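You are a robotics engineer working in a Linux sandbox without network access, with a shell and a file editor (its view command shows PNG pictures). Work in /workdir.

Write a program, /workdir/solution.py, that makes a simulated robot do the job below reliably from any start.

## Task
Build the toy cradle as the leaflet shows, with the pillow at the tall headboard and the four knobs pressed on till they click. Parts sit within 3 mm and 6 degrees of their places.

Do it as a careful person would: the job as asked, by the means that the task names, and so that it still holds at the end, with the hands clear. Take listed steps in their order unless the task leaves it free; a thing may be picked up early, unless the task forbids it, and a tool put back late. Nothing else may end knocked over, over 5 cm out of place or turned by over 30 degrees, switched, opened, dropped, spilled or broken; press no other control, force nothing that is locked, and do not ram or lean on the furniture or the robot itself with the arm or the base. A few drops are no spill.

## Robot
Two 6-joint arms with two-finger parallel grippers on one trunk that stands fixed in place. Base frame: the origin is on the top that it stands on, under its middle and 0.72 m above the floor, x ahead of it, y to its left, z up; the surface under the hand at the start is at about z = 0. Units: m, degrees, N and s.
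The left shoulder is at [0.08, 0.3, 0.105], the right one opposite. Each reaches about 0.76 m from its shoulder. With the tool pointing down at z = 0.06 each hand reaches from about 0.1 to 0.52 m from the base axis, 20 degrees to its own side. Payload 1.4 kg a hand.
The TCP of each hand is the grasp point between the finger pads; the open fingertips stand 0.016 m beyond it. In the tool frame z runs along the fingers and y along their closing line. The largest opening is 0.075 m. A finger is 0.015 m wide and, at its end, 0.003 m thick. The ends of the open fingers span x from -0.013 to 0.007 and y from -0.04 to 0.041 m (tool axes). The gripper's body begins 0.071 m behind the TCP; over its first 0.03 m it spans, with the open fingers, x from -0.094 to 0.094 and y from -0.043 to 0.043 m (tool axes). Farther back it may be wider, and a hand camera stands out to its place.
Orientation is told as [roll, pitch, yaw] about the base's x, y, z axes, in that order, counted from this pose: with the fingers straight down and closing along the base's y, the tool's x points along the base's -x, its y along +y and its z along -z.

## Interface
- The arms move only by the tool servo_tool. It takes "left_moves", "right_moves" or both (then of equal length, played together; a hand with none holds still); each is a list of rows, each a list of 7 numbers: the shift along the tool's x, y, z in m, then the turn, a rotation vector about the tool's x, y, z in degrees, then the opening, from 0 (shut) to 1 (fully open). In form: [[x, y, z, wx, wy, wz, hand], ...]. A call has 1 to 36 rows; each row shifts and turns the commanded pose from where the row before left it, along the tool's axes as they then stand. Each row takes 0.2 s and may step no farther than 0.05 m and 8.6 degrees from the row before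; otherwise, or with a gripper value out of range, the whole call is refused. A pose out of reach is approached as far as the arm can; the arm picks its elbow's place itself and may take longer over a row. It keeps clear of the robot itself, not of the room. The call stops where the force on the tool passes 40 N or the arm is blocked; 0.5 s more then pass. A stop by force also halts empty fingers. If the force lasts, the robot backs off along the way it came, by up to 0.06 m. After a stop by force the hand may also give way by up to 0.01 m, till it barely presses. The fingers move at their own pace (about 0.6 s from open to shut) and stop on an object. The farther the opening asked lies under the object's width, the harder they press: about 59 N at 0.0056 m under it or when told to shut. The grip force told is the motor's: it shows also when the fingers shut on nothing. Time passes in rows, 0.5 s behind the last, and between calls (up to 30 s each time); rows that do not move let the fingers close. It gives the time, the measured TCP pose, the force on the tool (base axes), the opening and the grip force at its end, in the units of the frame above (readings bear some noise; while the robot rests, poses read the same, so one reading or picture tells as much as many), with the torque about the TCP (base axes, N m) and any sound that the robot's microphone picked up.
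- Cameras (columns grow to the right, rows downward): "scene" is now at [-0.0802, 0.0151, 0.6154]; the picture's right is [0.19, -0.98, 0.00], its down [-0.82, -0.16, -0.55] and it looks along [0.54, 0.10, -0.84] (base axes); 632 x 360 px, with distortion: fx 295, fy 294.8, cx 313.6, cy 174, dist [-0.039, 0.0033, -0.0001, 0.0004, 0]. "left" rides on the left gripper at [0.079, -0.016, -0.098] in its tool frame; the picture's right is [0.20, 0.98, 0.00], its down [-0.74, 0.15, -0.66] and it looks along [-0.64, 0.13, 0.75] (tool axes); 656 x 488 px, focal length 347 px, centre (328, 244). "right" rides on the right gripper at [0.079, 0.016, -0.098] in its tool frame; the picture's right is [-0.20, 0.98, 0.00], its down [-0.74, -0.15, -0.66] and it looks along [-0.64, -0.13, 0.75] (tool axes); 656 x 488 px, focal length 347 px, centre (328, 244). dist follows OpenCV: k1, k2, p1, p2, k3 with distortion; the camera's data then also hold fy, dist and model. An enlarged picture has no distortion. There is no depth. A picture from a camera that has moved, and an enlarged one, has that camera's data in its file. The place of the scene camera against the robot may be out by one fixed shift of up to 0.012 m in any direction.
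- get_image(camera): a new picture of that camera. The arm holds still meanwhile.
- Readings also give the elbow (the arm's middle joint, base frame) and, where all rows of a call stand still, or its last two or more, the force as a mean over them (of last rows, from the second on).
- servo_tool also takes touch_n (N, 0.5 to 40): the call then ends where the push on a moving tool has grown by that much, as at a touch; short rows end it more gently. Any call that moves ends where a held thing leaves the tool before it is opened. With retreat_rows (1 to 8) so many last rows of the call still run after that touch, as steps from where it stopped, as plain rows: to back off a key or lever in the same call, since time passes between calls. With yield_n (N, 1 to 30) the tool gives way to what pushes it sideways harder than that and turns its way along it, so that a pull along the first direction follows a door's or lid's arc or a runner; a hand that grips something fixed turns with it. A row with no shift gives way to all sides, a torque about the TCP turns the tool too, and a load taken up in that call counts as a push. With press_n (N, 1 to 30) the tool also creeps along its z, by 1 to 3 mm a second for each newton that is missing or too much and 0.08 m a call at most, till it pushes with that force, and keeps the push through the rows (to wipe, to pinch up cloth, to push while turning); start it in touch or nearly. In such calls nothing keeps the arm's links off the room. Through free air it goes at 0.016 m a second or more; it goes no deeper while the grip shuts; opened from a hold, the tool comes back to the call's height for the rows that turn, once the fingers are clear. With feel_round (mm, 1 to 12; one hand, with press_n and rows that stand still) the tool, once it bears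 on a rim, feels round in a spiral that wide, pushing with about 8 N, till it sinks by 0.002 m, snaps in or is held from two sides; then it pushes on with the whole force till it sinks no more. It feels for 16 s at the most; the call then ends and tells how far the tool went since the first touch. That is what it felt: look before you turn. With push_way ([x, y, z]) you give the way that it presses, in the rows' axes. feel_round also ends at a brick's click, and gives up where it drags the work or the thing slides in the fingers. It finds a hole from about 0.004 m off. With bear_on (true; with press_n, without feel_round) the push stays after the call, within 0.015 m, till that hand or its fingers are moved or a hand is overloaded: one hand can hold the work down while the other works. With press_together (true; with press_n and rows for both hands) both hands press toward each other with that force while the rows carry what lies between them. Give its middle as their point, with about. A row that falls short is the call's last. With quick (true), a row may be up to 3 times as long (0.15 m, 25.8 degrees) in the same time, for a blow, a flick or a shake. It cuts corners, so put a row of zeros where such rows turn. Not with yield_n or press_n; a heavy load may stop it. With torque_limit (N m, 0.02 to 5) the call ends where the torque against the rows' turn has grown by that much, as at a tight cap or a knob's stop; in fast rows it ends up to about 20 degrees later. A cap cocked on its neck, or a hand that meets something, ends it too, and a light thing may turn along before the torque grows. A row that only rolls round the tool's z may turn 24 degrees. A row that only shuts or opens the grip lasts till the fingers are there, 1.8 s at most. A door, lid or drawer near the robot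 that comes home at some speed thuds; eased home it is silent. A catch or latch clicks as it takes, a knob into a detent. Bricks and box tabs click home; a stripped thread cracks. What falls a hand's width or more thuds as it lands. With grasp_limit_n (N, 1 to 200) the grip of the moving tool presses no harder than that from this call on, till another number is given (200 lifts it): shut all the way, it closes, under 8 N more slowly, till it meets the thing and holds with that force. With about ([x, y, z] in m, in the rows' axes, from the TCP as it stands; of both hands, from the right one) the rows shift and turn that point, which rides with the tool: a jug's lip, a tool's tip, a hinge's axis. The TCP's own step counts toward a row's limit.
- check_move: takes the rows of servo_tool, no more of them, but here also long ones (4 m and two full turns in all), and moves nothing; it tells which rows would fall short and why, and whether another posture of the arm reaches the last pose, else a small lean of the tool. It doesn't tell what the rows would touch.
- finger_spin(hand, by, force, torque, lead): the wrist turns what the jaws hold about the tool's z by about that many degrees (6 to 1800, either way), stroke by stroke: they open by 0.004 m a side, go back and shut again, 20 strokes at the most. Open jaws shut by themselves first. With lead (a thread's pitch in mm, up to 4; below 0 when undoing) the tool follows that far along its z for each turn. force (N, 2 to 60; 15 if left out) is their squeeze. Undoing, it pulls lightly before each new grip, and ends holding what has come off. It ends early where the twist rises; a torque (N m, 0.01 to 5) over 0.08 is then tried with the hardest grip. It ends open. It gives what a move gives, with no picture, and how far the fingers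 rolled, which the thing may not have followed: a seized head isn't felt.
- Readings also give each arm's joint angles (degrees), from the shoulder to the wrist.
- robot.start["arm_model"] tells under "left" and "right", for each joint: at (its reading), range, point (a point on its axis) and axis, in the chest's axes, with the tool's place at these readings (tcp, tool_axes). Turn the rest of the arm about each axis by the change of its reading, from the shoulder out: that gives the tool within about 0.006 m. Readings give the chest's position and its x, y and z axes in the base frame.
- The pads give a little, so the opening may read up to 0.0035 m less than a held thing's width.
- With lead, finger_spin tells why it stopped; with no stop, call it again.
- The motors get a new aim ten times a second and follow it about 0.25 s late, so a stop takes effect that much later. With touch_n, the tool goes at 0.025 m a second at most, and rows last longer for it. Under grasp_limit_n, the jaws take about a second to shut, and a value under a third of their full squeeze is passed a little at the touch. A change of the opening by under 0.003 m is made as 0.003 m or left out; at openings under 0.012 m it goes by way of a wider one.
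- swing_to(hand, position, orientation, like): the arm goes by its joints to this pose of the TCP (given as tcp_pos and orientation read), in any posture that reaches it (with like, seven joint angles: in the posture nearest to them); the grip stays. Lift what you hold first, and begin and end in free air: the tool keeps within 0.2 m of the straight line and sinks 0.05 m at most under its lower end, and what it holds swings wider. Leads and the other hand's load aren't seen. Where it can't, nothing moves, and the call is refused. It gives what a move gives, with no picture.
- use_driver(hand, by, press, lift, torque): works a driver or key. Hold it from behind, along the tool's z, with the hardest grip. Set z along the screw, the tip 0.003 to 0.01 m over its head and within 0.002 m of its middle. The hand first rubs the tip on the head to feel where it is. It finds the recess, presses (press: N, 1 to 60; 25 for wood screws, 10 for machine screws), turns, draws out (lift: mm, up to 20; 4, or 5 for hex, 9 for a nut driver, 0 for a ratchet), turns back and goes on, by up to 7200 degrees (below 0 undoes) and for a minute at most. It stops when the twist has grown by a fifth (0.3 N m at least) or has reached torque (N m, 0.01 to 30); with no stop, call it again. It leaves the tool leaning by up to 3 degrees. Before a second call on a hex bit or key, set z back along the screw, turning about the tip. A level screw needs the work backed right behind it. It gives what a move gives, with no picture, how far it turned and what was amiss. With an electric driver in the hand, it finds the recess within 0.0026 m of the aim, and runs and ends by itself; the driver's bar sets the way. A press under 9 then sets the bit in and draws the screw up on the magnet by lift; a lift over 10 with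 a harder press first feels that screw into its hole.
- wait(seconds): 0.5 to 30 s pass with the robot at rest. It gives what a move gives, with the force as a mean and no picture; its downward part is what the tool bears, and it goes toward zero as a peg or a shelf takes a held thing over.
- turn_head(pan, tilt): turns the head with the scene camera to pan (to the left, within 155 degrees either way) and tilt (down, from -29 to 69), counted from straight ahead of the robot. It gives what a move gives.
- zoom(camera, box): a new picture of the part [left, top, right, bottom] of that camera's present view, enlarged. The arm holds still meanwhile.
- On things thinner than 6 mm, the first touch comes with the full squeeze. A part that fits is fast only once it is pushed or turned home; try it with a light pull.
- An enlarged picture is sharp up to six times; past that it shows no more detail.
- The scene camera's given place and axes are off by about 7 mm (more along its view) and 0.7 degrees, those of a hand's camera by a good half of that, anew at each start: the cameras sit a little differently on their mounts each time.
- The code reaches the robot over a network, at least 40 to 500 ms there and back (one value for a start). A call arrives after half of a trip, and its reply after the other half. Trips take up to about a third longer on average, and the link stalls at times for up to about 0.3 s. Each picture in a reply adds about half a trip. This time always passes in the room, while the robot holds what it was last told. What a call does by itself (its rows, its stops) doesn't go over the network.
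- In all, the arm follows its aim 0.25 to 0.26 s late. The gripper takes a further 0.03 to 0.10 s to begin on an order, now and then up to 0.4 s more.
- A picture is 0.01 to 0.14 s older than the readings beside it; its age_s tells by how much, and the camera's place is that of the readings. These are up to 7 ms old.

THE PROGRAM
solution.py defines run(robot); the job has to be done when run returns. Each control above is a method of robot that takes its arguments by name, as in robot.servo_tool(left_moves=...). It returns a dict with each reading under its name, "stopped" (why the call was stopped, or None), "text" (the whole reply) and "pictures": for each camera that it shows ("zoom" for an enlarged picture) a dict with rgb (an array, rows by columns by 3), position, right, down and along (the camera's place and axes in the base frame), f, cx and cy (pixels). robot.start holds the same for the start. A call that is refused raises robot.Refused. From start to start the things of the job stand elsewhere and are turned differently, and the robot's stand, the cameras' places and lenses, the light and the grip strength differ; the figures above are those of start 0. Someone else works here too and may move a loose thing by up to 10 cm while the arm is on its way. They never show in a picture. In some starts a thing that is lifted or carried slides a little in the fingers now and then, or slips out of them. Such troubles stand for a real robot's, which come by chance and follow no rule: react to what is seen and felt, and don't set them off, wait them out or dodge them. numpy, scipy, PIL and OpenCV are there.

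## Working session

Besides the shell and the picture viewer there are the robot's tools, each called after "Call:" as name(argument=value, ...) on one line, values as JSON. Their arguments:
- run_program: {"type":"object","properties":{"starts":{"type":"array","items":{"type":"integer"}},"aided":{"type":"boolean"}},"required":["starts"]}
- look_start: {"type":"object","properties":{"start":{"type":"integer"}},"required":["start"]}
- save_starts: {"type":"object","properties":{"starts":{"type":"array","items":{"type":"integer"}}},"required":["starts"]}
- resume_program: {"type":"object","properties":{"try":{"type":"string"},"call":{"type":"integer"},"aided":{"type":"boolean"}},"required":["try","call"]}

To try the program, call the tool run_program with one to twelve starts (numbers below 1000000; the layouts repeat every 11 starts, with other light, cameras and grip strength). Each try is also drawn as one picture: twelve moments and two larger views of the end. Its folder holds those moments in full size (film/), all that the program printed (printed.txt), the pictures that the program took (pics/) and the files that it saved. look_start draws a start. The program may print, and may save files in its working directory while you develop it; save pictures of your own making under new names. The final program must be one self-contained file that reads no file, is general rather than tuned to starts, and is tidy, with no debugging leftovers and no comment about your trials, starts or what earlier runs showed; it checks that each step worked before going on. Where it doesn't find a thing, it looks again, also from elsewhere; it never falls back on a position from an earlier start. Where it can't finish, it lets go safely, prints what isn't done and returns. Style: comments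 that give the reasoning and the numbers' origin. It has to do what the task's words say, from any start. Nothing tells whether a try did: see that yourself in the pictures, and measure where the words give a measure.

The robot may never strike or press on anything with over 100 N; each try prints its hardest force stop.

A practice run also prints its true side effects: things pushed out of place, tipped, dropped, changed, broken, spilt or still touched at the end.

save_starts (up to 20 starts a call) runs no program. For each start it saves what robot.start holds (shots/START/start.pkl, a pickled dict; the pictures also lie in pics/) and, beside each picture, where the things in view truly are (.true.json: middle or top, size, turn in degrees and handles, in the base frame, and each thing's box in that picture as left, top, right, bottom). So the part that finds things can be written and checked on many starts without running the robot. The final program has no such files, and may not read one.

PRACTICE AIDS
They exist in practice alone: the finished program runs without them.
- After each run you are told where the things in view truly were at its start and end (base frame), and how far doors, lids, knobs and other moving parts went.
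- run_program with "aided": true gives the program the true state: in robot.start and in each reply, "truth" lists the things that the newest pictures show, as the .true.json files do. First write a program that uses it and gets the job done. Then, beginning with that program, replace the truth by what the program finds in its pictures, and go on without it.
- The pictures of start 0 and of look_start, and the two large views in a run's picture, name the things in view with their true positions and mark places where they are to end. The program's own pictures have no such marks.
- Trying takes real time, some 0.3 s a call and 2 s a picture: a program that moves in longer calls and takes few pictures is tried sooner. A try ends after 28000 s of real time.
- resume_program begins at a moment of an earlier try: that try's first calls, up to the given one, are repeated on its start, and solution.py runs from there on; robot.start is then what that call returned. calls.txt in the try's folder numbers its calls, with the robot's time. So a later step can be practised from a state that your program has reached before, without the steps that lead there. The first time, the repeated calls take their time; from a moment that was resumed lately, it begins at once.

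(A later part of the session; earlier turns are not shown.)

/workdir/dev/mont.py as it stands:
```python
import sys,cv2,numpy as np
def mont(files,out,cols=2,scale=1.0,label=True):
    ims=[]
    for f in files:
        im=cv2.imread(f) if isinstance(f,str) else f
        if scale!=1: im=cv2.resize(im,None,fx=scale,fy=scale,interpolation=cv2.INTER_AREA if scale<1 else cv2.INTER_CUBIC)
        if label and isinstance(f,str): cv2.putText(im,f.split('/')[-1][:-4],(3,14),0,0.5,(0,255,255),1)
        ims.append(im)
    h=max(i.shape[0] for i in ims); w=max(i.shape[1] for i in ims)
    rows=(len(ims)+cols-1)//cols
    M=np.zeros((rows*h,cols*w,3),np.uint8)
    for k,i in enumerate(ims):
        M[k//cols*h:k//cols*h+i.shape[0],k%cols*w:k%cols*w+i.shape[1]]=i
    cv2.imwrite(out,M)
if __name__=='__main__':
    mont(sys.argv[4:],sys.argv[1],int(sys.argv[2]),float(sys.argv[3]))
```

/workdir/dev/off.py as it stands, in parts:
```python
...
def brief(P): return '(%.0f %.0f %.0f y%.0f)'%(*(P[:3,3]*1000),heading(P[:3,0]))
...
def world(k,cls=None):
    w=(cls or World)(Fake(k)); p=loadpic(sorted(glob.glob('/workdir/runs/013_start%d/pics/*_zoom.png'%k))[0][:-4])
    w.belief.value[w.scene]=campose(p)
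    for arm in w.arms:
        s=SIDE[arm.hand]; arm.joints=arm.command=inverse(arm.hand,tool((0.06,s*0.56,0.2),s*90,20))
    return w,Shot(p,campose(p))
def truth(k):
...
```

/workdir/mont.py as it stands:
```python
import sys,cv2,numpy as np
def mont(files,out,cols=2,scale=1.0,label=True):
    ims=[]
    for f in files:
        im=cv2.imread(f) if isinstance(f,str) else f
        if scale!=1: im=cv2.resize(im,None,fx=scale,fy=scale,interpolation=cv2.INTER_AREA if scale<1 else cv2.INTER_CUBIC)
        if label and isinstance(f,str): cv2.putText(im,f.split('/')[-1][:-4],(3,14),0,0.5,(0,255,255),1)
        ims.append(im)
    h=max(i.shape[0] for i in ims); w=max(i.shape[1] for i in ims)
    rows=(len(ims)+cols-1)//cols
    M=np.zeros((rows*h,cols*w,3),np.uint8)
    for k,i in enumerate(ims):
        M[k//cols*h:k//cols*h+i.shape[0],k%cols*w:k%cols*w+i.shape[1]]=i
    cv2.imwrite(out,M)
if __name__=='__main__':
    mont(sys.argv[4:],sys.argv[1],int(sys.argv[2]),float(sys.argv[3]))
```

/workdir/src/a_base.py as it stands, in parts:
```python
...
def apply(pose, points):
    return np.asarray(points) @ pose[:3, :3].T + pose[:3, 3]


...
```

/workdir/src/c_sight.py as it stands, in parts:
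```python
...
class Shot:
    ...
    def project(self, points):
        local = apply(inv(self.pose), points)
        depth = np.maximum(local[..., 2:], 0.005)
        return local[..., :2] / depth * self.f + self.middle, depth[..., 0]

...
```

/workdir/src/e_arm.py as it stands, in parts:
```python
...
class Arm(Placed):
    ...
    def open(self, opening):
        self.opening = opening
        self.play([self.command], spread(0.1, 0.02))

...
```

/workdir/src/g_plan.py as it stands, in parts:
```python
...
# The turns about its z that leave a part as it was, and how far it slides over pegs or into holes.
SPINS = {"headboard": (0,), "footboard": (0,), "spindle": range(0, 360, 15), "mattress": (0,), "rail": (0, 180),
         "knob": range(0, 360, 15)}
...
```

View /workdir/runs/016_start0/film.png

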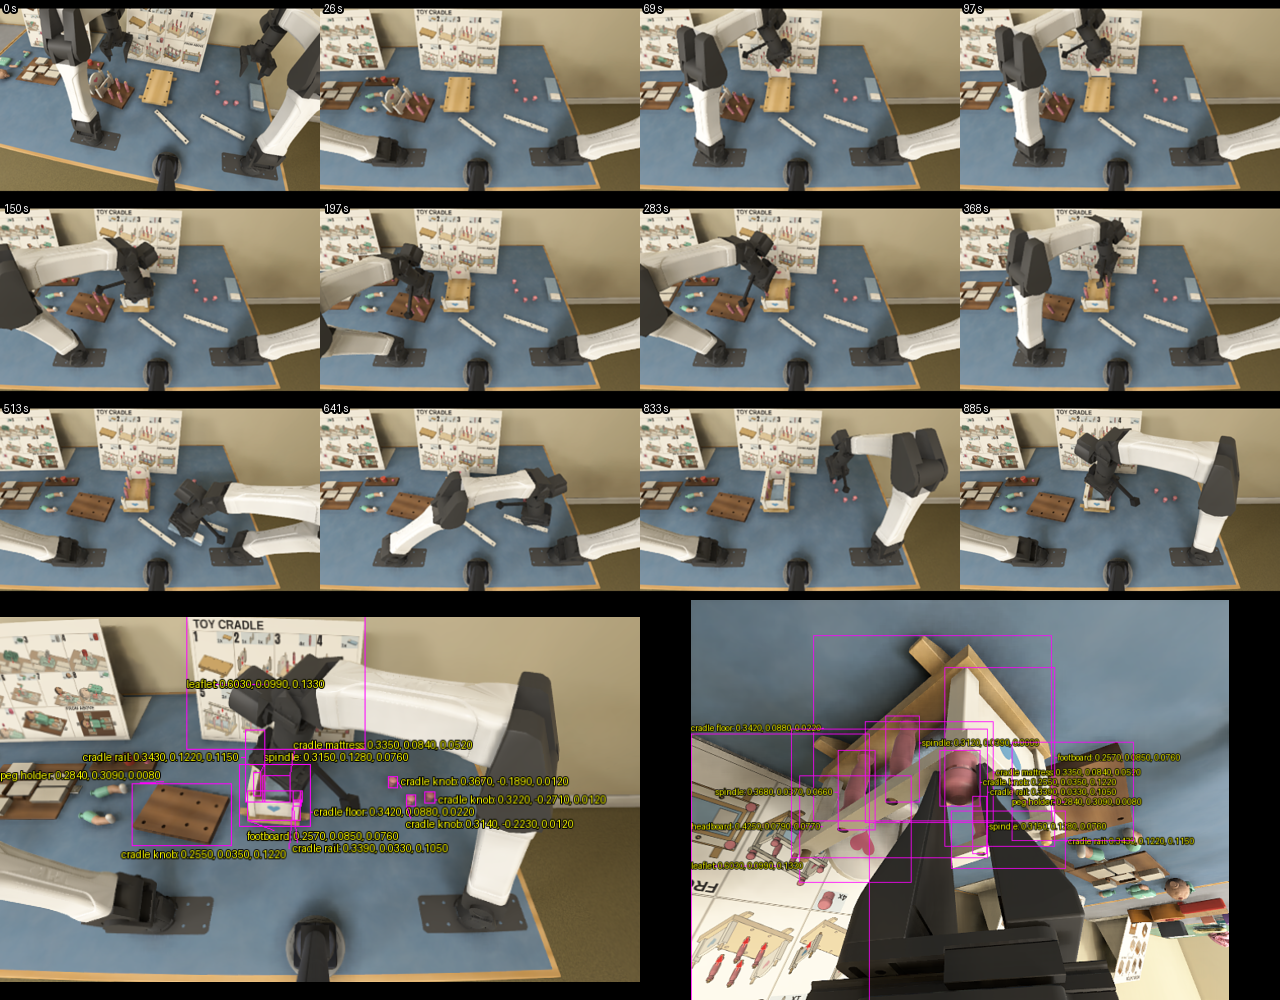

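```bash
cd /workdir && python3 - <<'E'
exec(open('/workdir/dev/off.py').read())
ims=[]
for k in range(11):
    H=dict(truth(k))['holder']; print(k,brief(H))
    w,o=world(k)
    px=o.project(apply(H,[[0,0,0.04]]))[0][0].astype(int)
    im=o.rgb.astype(np.uint8)[max(px[1]-70,0):px[1]+70,max(px[0]-80,0):px[0]+80,::-1]
    ims.append(cv2.resize(im,(320,280),interpolation=cv2.INTER_CUBIC))
ims.append(ims[0]*0)
cv2.imwrite('tmp/a.png',np.vstack([np.hstack(ims[i:i+4]) for i in (0,4,8)]))
E
ls runs/014_start0/pics | grep png | tr '\n' ' ' | cut -c1-1500
```

```text
0 (283 309 0 y77)
1 (168 18 0 y58)
2 (317 318 0 y63)
3 (289 351 0 y69)
4 (340 291 0 y69)
5 (258 95 0 y54)
6 (277 330 0 y62)
7 (262 101 0 y93)
8 (340 338 0 y94)
9 (309 297 0 y94)
10 (254 356 0 y112)
000_left.png 000_right.png 000_scene.png 002_scene.png 003_left.png 005_right.png 011_zoom.png 012_zoom.png 013_zoom.png 014_zoom.png 016_zoom.png 017_zoom.png 018_zoom.png 019_zoom.png 020_zoom.png 022_zoom.png 025_left.png 029_left.png 033_left.png 040_left.png 041_zoom.png 043_left.png 044_zoom.png 049_left.png 050_zoom.png 053_left.png 054_zoom.png 057_left.png 058_zoom.png 061_left.png 062_zoom.png 065_left.png 066_zoom.png 078_left.png 079_zoom.png 081_left.png 085_left.png 089_left.png 096_left.png 097_zoom.png 099_left.png 100_zoom.png 104_left.png 105_zoom.png 107_left.png 108_zoom.png 111_left.png 112_zoom.png 122_left.png 123_zoom.png 125_left.png 129_left.png 133_left.png 138_left.png 139_zoom.png 141_left.png 142_zoom.png 146_left.png 147_zoom.png 150_left.png 151_zoom.png 153_left.png 154_zoom.png 165_left.png 166_zoom.png 168_left.png 172_left.png 176_left.png 183_left.png 184_zoom.png 186_left.png 187_zoom.png 191_left.png 192_zoom.png 194_left.png 195_zoom.png 197_left.png 198_zoom.png 201_left.png 202_zoom.png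 210_left.png 211_zoom.png 213_left.png 217_left.png 220_left.png 226_left.png 227_zoom.png 230_left.png 231_zoom.png 234_left.png 235_zoom.png 237_left.png 238_zoom.png 241_left.png 242_zoom.png 253_left.png 254_zoom.png 256_left.png 260_left.png 263_left.png 266_left.png 271_left.png 272_zoom.png 274_left.png 275_zoom.png 278_left.png 279_zoom.png 290_left.png 291_zoom.png 293_zoom.png 296_right.png 299_right.png 302_right.png 
```

View /workdir/tmp/a.png

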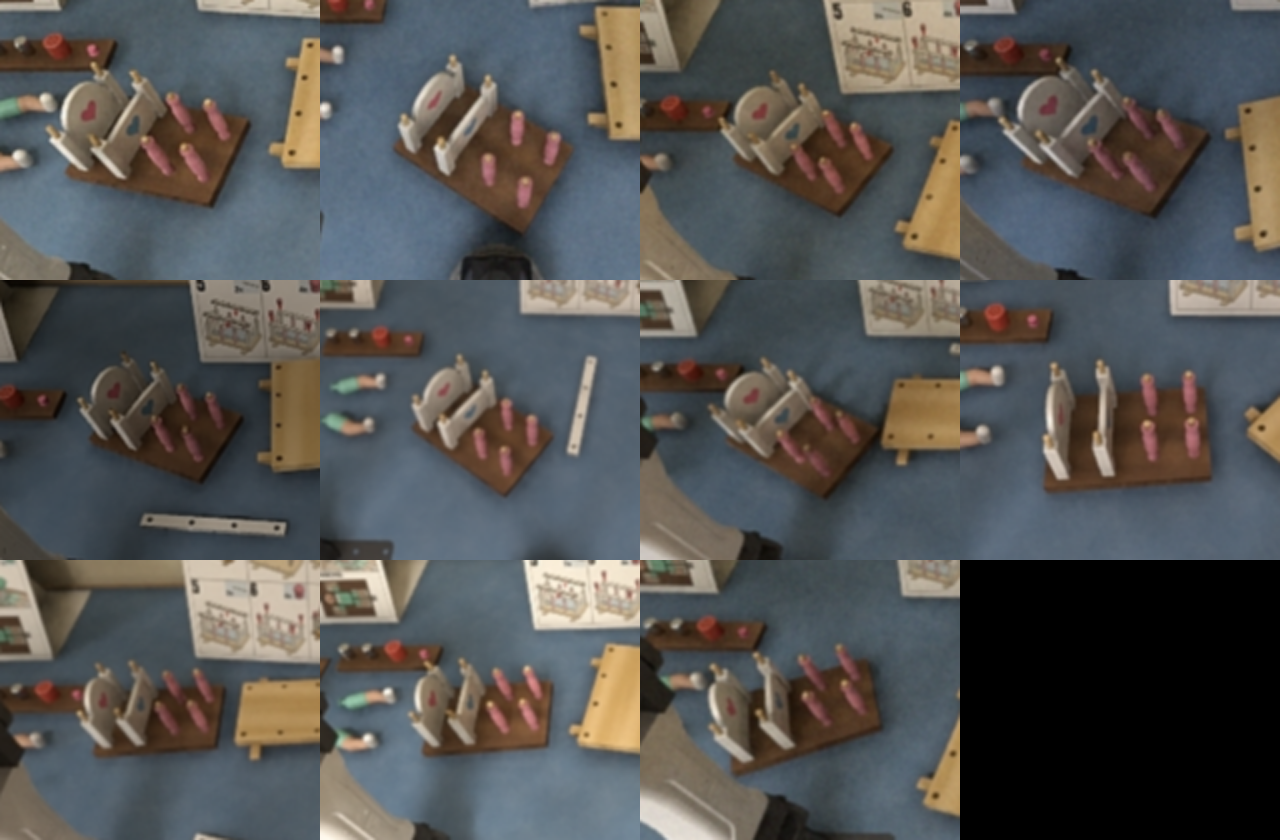

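```bash
cd /workdir && ls runs/016_start0/pics | grep png | tr '\n' ' ' ; python3 mont.py tmp/a.png 3 0.65 runs/014_start0/pics/{025_left,078_left,104_left,141_left,183_left,226_left}.png shots/5/pics/000_left.png shots/7/pics/000_left.png shots/1/pics/000_left.png
```

```text
292_zoom.png 294_zoom.png 297_right.png 300_right.png 303_right.png 310_right.png 311_zoom.png 315_right.png 316_zoom.png 318_right.png 319_zoom.png 322_right.png 323_zoom.png 330_right.png 334_left.png 338_left.png 341_left.png 343_left.png 345_left.png 353_left.png 354_zoom.png 356_left.png 357_zoom.png 359_left.png 360_zoom.png 364_left.png 365_zoom.png 367_left.png 368_zoom.png 370_left.png 371_zoom.png 378_left.png 379_zoom.png 381_left.png 385_left.png 388_left.png 390_left.png 396_left.png 397_zoom.png 399_left.png 400_zoom.png 404_left.png 405_zoom.png 407_left.png 408_zoom.png 410_left.png 411_zoom.png 413_left.png 414_zoom.png 416_left.png 417_zoom.png 429_left.png 430_zoom.png 432_left.png 435_left.png 438_left.png 446_left.png 447_zoom.png 449_left.png 450_zoom.png 453_left.png 454_zoom.png 456_left.png 457_zoom.png 459_left.png 460_zoom.png 462_left.png 463_zoom.png 466_left.png 467_zoom.png 478_left.png 479_zoom.png 482_right.png 485_right.png 489_right.png 496_right.png 497_zoom.png 499_right.png 500_zoom.png 503_right.png 504_zoom.png 506_right.png 507_zoom.png 509_right.png 510_zoom.png 
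```

View /workdir/tmp/a.png

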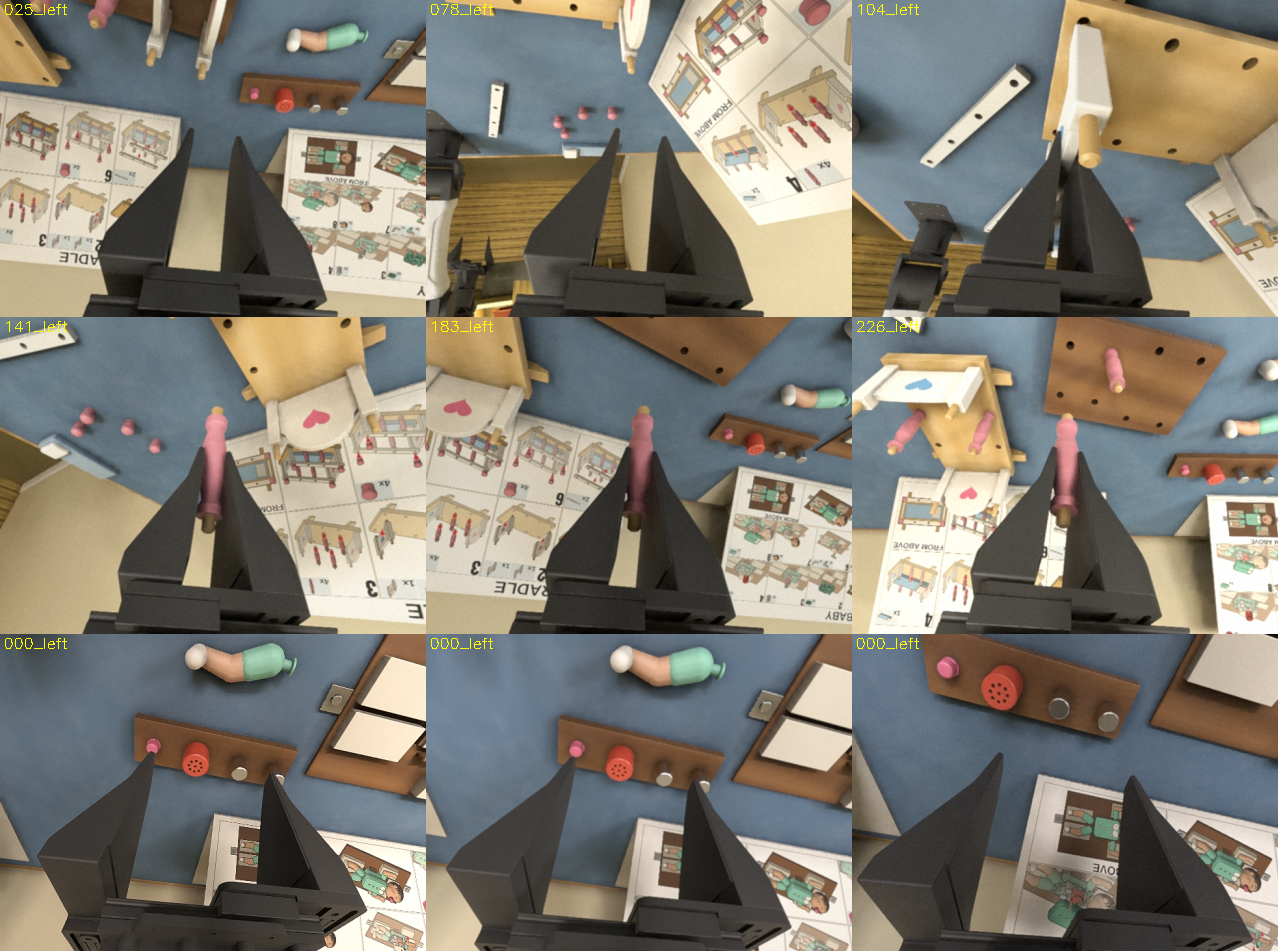

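```bash
cd /workdir && python3 mont.py tmp/a.png 3 0.65 runs/016_start0/pics/{356_left,378_left,399_left,429_left,449_left,478_left,499_right,029_left}.png runs/014_start0/pics/029_left.png 2>&1 || python3 mont.py tmp/a.png 3 0.65 runs/016_start0/pics/{356_left,378_left,399_left,429_left,449_left,478_left,499_right}.png runs/014_start0/pics/{029_left,081_left}.png
```

```text
[ WARN:0@0.123] global loadsave.cpp:275 findDecoder imread_('runs/016_start0/pics/029_left.png'): can't open/read file: check file path/integrity
Traceback (most recent call last):
  File "/workdir/mont.py", line 16, in <module>
    mont(sys.argv[4:],sys.argv[1],int(sys.argv[2]),float(sys.argv[3]))
    ~~~~^^^^^^^^^^^^^^^^^^^^^^^^^^^^^^^^^^^^^^^^^^^^^^^^^^^^^^^^^^^^^^
  File "/workdir/mont.py", line 6, in mont
    if scale!=1: im=cv2.resize(im,None,fx=scale,fy=scale,interpolation=cv2.INTER_AREA if scale<1 else cv2.INTER_CUBIC)
                    ~~~~~~~~~~^^^^^^^^^^^^^^^^^^^^^^^^^^^^^^^^^^^^^^^^^^^^^^^^^^^^^^^^^^^^^^^^^^^^^^^^^^^^^^^^^^^^^^^^
cv2.error: OpenCV(4.12.0) /io/opencv/modules/imgproc/src/resize.cpp:4208: error: (-215:Assertion failed) !ssize.empty() in function 'resize'
```

View /workdir/tmp/a.png

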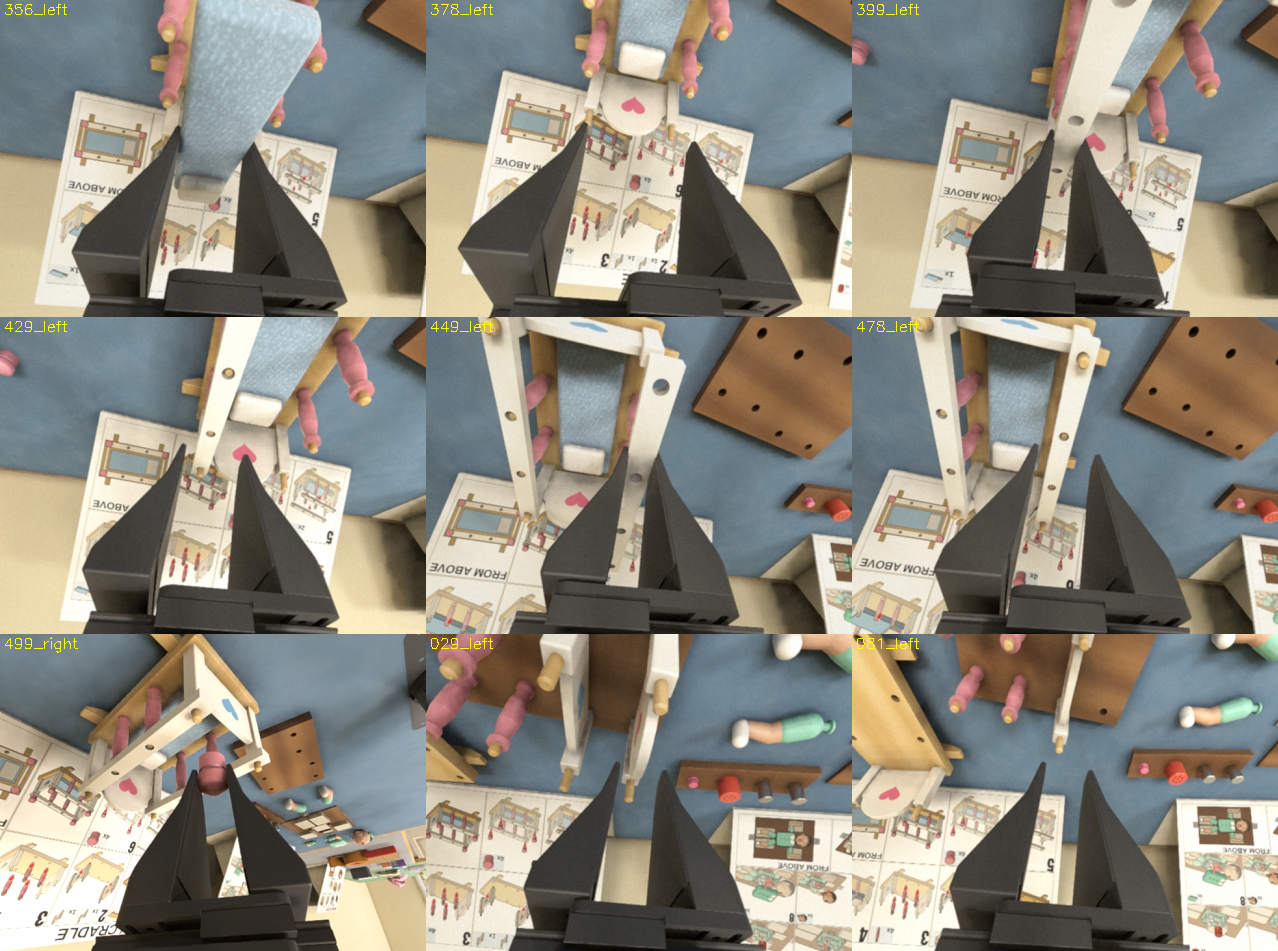

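```bash
cd /workdir && python3 - <<'E'
import cv2,numpy as np
ims=[]
for f in ['025_left','029_left','033_left']:
    im=cv2.imread('runs/014_start0/pics/%s.png'%f)[:330,150:430]
    ims.append(cv2.resize(im,None,fx=1.5,fy=1.5,interpolation=cv2.INTER_CUBIC))
cv2.imwrite('tmp/a.png',np.hstack(ims))
E
cat shots/0/pics/000_scene.true.json | head -c 2500
```

```text
{"time_s": 0.0, "things": [{"name": "cradle floor", "centre": [0.342, 0.091, 0.018], "size": [0.192, 0.156, 0.036], "yaw": -1.0, "tilt": 0, "foot_top_z": [0.0, 0.036], "box": [274, 119, 349, 193]}, {"name": "headboard", "centre": [0.299, 0.378, 0.054], "size": [0.014, 0.104, 0.097], "yaw": -103.0, "tilt": 0, "foot_top_z": [0.005, 0.102], "box": [175, 116, 209, 170]}, {"name": "footboard", "centre": [0.288, 0.33, 0.053], "size": [0.014, 0.104, 0.096], "yaw": -103.0, "tilt": 0, "foot_top_z": [0.005, 0.101], "box": [187, 123, 226, 178]}, {"name": "spindle", "centre": [0.248, 0.287, 0.048], "size": [0.014, 0.014, 0.085], "yaw": -103.0, "tilt": 0, "foot_top_z": [0.005, 0.09], "box": [212, 157, 226, 179]}, {"name": "spindle", "centre": [0.306, 0.274, 0.048], "size": [0.014, 0.014, 0.085], "yaw": -103.0, "tilt": 0, "foot_top_z": [0.005, 0.09], "box": [227, 137, 239, 160]}, {"name": "spindle", "centre": [0.238, 0.243, 0.048], "size": [0.014, 0.014, 0.085], "yaw": -103.0, "tilt": 0, "foot_top_z": [0.005, 0.09], "box": [230, 163, 243, 186]}, {"name": "spindle", "centre": [0.296, 0.229, 0.048], "size": [0.014, 0.014, 0.085], "yaw": -103.0, "tilt": 0, "foot_top_z": [0.005, 0.09], "box": [244, 143, 256, 166]}, {"name": "cradle mattress", "centre": [0.378, -0.371, 0.013], "size": [0.148, 0.058, 0.026], "yaw": -5.0, "tilt": 0, "foot_top_z": [0.0, 0.026], "box": [491, 147, 522, 204]}, {"name": "cradle rail", "centre": [0.163, 0.007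, 0.005], "size": [0.19, 0.016, 0.01], "yaw": 52.0, "tilt": 0, "foot_top_z": [0.0, 0.01], "box": [305, 200, 373, 269]}, {"name": "cradle rail", "centre": [0.197, -0.204, 0.005], "size": [0.19, 0.016, 0.01], "yaw": 67.0, "tilt": 0, "foot_top_z": [0.0, 0.01], "box": [394, 207, 484, 262]}, {"name": "cradle knob", "centre": [0.367, -0.189, 0.012], "size": [0.02, 0.02, 0.024], "yaw": 168.0, "tilt": 0, "foot_top_z": [0.0, 0.024], "box": [424, 161, 435, 171]}, {"name": "cradle knob", "centre": [0.314, -0.223, 0.012], "size": [0.02, 0.02, 0.024], "yaw": -59.0, "tilt": 0, "foot_top_z": [0.0, 0.024], "box": [440, 181, 451, 192]}, {"name": "cradle knob", "centre": [0.427, -0.188, 0.012], "size": [0.02, 0.02, 0.024], "yaw": 143.0, "tilt": 0, "foot_top_z": [0.0, 0.024], "box": [424, 141, 433, 152]}, {"name": "cradle knob", "centre": [0.322, -0.271, 0.012], "size": [0.02, 0.02, 0.024], "yaw": -168.0, "tilt": 0, "foot_top_z": [0.0, 0.024], "box": [460, 181, 472, 193]}, {"name": "peg holder", "centre": [0.283, 0.309, 0.008], "size": [0.186, 0.12, 0.016], "yaw":
```

View /workdir/tmp/a.png

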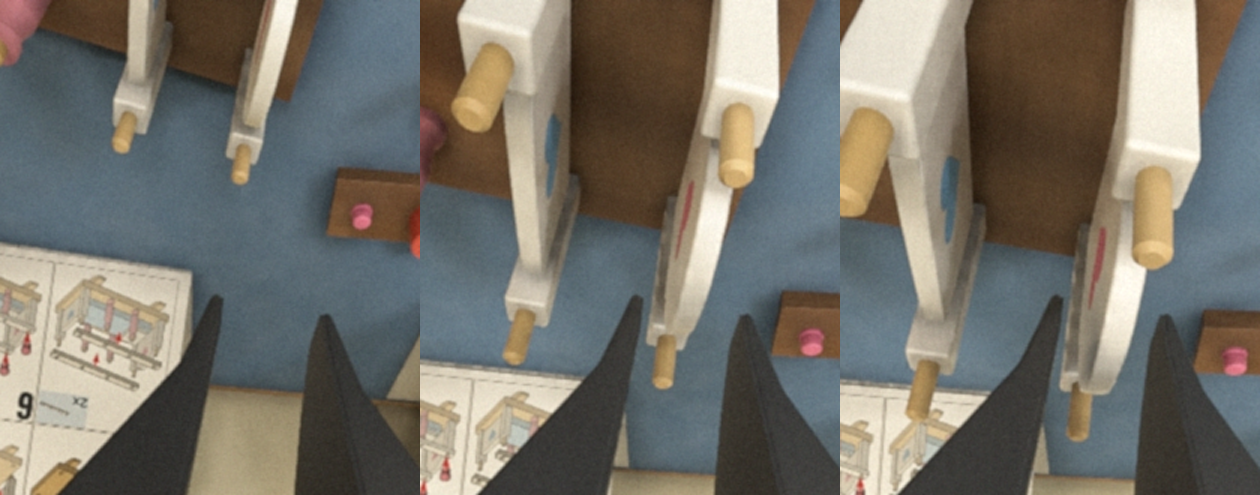

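```bash
cd /workdir && rm -f dev/resume.txt && sed -i 's/SPINS = {"headboard": (0,), "footboard": (0,),/SPINS = {"headboard": (0, 180), "footboard": (0, 180),/' src/g_plan.py && python3 - <<'E'
exec(open('/workdir/dev/off.py').read())
for k in range(11): print(k,[(n[0],brief(p)) for n,p in truth(k)])
E
(timeout 550 python3 dev/t_plan.py 0 1 2 3 4 5 > tmp/p1.txt 2>&1 &  timeout 550 python3 dev/t_plan.py 6 7 8 9 10 > tmp/p2.txt 2>&1; wait); cat tmp/p1.txt tmp/p2.txt | sed 's/ | /|/g'
```

```text
0 [('f', '(342 91 0 y-1)'), ('m', '(378 -371 0 y175)'), ('r', '(163 7 0 y52)'), ('r', '(197 -204 0 y67)'), ('k', '(367 -189 0 y168)'), ('k', '(314 -223 0 y-59)'), ('k', '(427 -188 0 y143)'), ('k', '(322 -271 0 y-168)'), ('h', '(283 309 0 y77)')]
1 [('f', '(273 -191 0 y0)'), ('m', '(590 -474 0 y173)'), ('r', '(415 -138 0 y97)'), ('r', '(262 -396 0 y9)'), ('k', '(337 -343 0 y-24)'), ('k', '(391 -420 0 y62)'), ('k', '(306 -533 0 y37)'), ('k', '(262 -483 0 y0)'), ('h', '(168 18 0 y58)')]
2 [('f', '(254 90 0 y168)'), ('m', '(555 -224 0 y19)'), ('r', '(168 -132 0 y-132)'), ('r', '(273 -125 0 y-90)'), ('k', '(377 -121 0 y40)'), ('k', '(385 -165 0 y-118)'), ('k', '(325 -151 0 y-126)'), ('k', '(352 -238 0 y15)'), ('h', '(317 318 0 y63)')]
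3 [('f', '(260 126 0 y-165)'), ('m', '(528 -276 0 y123)'), ('r', '(191 -129 0 y-114)'), ('r', '(453 -87 0 y-116)'), ('k', '(337 -108 0 y158)'), ('k', '(336 -224 0 y-38)'), ('k', '(365 -164 0 y-60)'), ('k', '(292 -276 0 y29)'), ('h', '(289 351 0 y69)')]
4 [('f', '(361 79 0 y6)'), ('m', '(507 -267 0 y174)'), ('r', '(188 197 0 y86)'), ('r', '(200 -130 0 y-31)'), ('k', '(338 -135 0 y-52)'), ('k', '(319 -177 0 y21)'), ('k', '(386 -255 0 y111)'), ('k', '(242 -300 0 y84)'), ('h', '(340 291 0 y69)')]
5 [('f', '(397 -280 0 y0)'), ('m', '(472 -543 0 y159)'), ('r', '(316 -64 0 y168)'), ('r', '(218 -304 0 y-70)'), ('k', '(359 -409 0 y109)'), ('k', '(260 -464 0 y-87)'), ('k', '(341 -498 0 y76)'), ('k', '(160 -500 0 y0)'), ('h', '(258 95 0 y54)')]
6 [('f', '(308 108 0 y-90)'), ('m', '(522 -249 0 y88)'), ('r', '(432 37 0 y78)'), ('r', '(161 -13 0 y-113)'), ('k', '(234 -120 0 y-142)'), ('k', '(363 -120 0 y3)'), ('k', '(350 -246 0 y-61)'), ('k', '(169 -261 0 y-28)'), ('h', '(277 330 0 y62)')]
7 [('f', '(287 -144 0 y137)'), ('m', '(495 -482 0 y8)'), ('r', '(233 -375 0 y-102)'), ('r', '(319 -396 0 y-89)'), ('k', '(378 -304 0 y34)'), ('k', '(400 -378 0 y128)'), ('k', '(149 -445 0 y-116)'), ('k', '(245 -554 0 y78)'), ('h', '(262 101 0 y93)')]
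8 [('f', '(340 110 0 y92)'), ('m', '(407 -217 0 y-62)'), ('r', '(116 150 0 y76)'), ('r', '(109 -70 0 y-83)'), ('k', '(171 -59 0 y35)'), ('k', '(227 -192 0 y55)'), ('k', '(295 -304 0 y11)'), ('k', '(449 -331 0 y127)'), ('h', '(340 338 0 y94)')]
9 [('f', '(334 77 0 y171)'), ('m', '(602 -307 0 y82)'), ('r', '(203 -214 0 y72)'), ('r', '(368 -158 0 y-90)'), ('k', '(422 -211 0 y-32)'), ('k', '(513 -220 0 y172)'), ('k', '(331 -364 0 y137)'), ('k', '(399 -312 0 y42)'), ('h', '(309 297 0 y94)')]
10 [('f', '(201 88 0 y-14)'), ('m', '(426 -136 0 y-86)'), ('r', '(228 -149 0 y-16)'), ('r', '(216 -61 0 y-16)'), ('k', '(421 3 0 y-118)'), ('k', '(234 -219 0 y11)'), ('k', '(458 -276 0 y-149)'), ('k', '(302 -326 0 y-142)'), ('h', '(254 356 0 y112)')]
0 0 13s h:l1.8 t20|f:l0.5 t10|s:l0.0 t20|s:l0.0 t20|s:l0.2 t10|s:l0.2 t10|m:NONE[2.9 r0.2 t10 (157 -123 0 y-120)]|r:l1.5 t20|r:l3.9 t-0P|k:r0.0 t20|k:r0.4 t30|k:r0.4 t30|k:r3.3 t40
0 180 5s h:l0.7 t10|f:l1.0 t20|s:l0.0 t20|s:l0.1 t20|s:l0.1 t10|s:l0.1 t10|m:r3.6 t20 drop28|r:l1.3 t20|r:r1.7 t20|k:l0.9 t30|k:r0.4 t30|k:r0.4 t30|k:r0.0 t20
1 0 8s h:r3.6 t20|f:l0.9 t30|s:r0.0 t20|s:r0.0 t20|s:r0.0 t20|s:r0.0 t20|m:NONE[7.0 r2.7 t30 (451 -480 0 y-120)]|r:r0.4 t20|r:r2.5 t10P|k:r0.5 t30|k:r0.0 t20|k:r0.0 t20|k:r0.1 t20
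1 180 3s h:l0.7 t30|f:r1.9 t10|s:r0.2 t10|s:r0.0 t20|s:r0.0 t20|s:r0.0 t20|m:r3.3 t30 drop28|r:r0.7 t20|r:r2.3 t10P|k:r0.0 t20|k:r0.0 t20|k:r0.0 t20|k:r0.5 t30
2 0 13s h:l0.9 t10|f:l1.0 t10|s:l0.0 t20|s:l0.1 t20|s:l0.1 t20|s:l0.1 t10|m:NONE[2.8 r0.3 t20 (115 -102 0 y60)]|r:l0.4 t20|r:l1.2 t10|k:l0.2 t20|k:r0.0 t20|k:r0.4 t30|k:r0.0 t20
2 180 4s h:l1.5 t20|f:l0.6 t10|s:l0.0 t20|s:l0.0 t20|s:l0.1 t20|s:l0.1 t10|m:r4.2 t20 drop28|r:l0.6 t20|r:l0.9 t10|k:r0.0 t20|k:l0.2 t20|k:r0.0 t20|k:r0.4 t30
3 0 5s h:l0.6 t10|f:l0.7 t10|s:l0.0 t20|s:l0.0 t20|s:l0.1 t10|s:l0.1 t10|m:r3.6 t20 drop28|r:l1.1 t20|r:r1.2 t20|k:l0.0 t20|k:l0.4 t30|k:r0.3 t20|k:r0.0 t20
3 180 16s h:l1.0 t10|f:l0.4 t10|s:l0.0 t20|s:l0.0 t20|s:l0.1 t10|s:l0.2 t10|m:NONE[3.9 r0.9 t20 (136 -60 0 y-90)]|r:r1.2 t20|r:l1.1 t20|k:l0.0 t20|k:r0.3 t20|k:r0.4 t30|k:r3.3 t40
4 0 9s h:l1.7 t20|f:l0.4 t10|s:l0.0 t20|s:l0.0 t20|s:l0.0 t20|s:l0.0 t20|m:NONE[2.5 r0.1 t20 (136 24 0 y-90)]|r:r1.0 t20|r:l0.8 t20|k:r0.0 t20|k:l0.0 t20|k:l0.4 t30|k:l3.9 t40
4 180 3s h:l0.6 t20|f:l0.9 t20|s:l0.0 t20|s:l0.1 t20|s:l0.0 t20|s:l0.0 t20|m:r2.8 t20 drop28|r:l0.8 t20|r:r1.0 t20|k:l0.0 t20|k:l0.4 t30|k:r0.4 t30|k:r0.4 t20
5 0 7s h:r6.4 t30P|f:r4.0 t20P|s:r0.0 t20|s:r0.0 t20|s:r0.0 t20|s:r0.0 t20|m:NONE[5.2 r1.5 t10 (178 -81 0 y-30)]|r:r0.7 t20|r:r1.1 t10|k:r0.0 t20|k:r0.0 t20|k:r0.1 t20|k:r0.2 t20
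5 180 4s h:r6.6 t30P|f:r4.0 t20P|s:r0.1 t10|s:r0.1 t20|s:r0.0 t20|s:r0.0 t20|m:r1.9 t20 drop28|r:r0.8 t20|r:r1.0 t10|k:r0.0 t20|k:r0.0 t20|k:r0.2 t20|k:r0.1 t20
6 0 14s h:l1.2 t20|f:l0.5 t10|s:l0.0 t20|s:l0.0 t20|s:l0.2 t10|s:l0.5 t10|m:NONE[5.2 r2.0 t10 (304 -60 0 y0)]|r:r0.3 t20|r:r1.6 t30|k:l0.0 t20|k:l0.1 t20|k:r0.0 t20|k:l3.4 t40
6 180 6s h:l0.6 t10|f:l0.8 t10|s:l0.0 t20|s:l0.0 t20|s:l0.1 t10|s:l0.5 t10|m:r3.8 t20 drop28|r:r1.2 t30|r:r0.6 t20|k:l0.0 t20|k:r0.0 t20|k:l3.1 t40|k:l3.4 t40
7 0 3s h:l2.4 t20|f:r1.3 t20|s:r0.0 t20|s:r0.1 t20|s:l0.0 t20|s:l0.0 t20|m:r4.8 t10 drop28|r:r2.9 t10|r:r2.8 t10|k:r0.0 t20|k:r0.0 t20|k:r0.0 t20|k:r0.5 t20
7 180 4s h:r4.6 t40|f:r1.1 t20|s:l0.0 t20|s:l0.0 t20|s:r0.0 t20|s:r0.0 t20|m:r3.5 t20 drop28|r:r2.6 t10|r:r3.1 t10|k:r0.0 t20|k:r0.0 t20|k:r0.0 t20|k:r0.5 t20
8 0 3s h:l0.2 t20|f:l0.5 t20|s:l0.0 t20|s:l0.0 t20|s:l0.0 t20|s:l0.0 t20|m:r4.6 t20 drop28|r:l1.0 t20|r:r0.9 t20|k:l0.0 t20|k:r0.0 t20|k:l0.1 t20|k:r3.0 t40
8 180 11s h:l0.6 t20|f:l0.2 t20|s:l0.0 t20|s:l0.0 t20|s:l0.0 t20|s:l0.0 t20|m:r6.6 t20 drop28[4.5 r1.3 t10 (346 -60 0 y0)]|r:l0.6 t20|r:r3.2 t30P|k:l0.0 t20|k:l0.1 t20|k:r0.0 t20|k:r0.4 t30
9 0 11s h:l0.7 t20|f:l1.2 t20|s:l0.0 t20|s:l0.2 t20|s:l0.0 t20|s:l0.0 t20|m:NONE[5.9 r3.5 t30P (262 -39 0 y150)]|r:l1.3 t30|r:l1.6 t30|k:r3.0 t40|k:r0.4 t30|k:r0.4 t30|k:r0.0 t20
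9 180 11s h:l2.1 t30|f:l0.6 t10|s:l0.0 t20|s:l0.0 t20|s:l0.0 t20|s:l0.0 t20|m:NONE[7.6 r3.9 t30P (115 150 0 y-150)]|r:l1.5 t30|r:l1.3 t30|k:r0.0 t20|k:r0.4 t30|k:r0.4 t30|k:r3.0 t40
10 0 17s h:l0.9 t20|f:l0.3 t10|s:l0.0 t20|s:l0.0 t20|s:l0.2 t10|s:l0.2 t10|m:r6.6 t10 drop28[6.7 r2.1 t10 (178 -228 0 y-60)]|r:l1.2 t10|r:l1.0 t20|k:r0.0 t20|k:r0.3 t20|k:r0.0 t20|k:l0.4 t30
10 180 16s h:l0.3 t20|f:l0.7 t10|s:l0.0 t20|s:l0.1 t20|s:l0.1 t10|s:l0.1 t10|m:r5.6 t20 drop28[6.1 r2.2 t-0 (178 -228 0 y120)]|r:l0.9 t10|r:l1.3 t20|k:l0.1 t20|k:r0.0 t20|k:r0.3 t20|k:l0.4 t30
```

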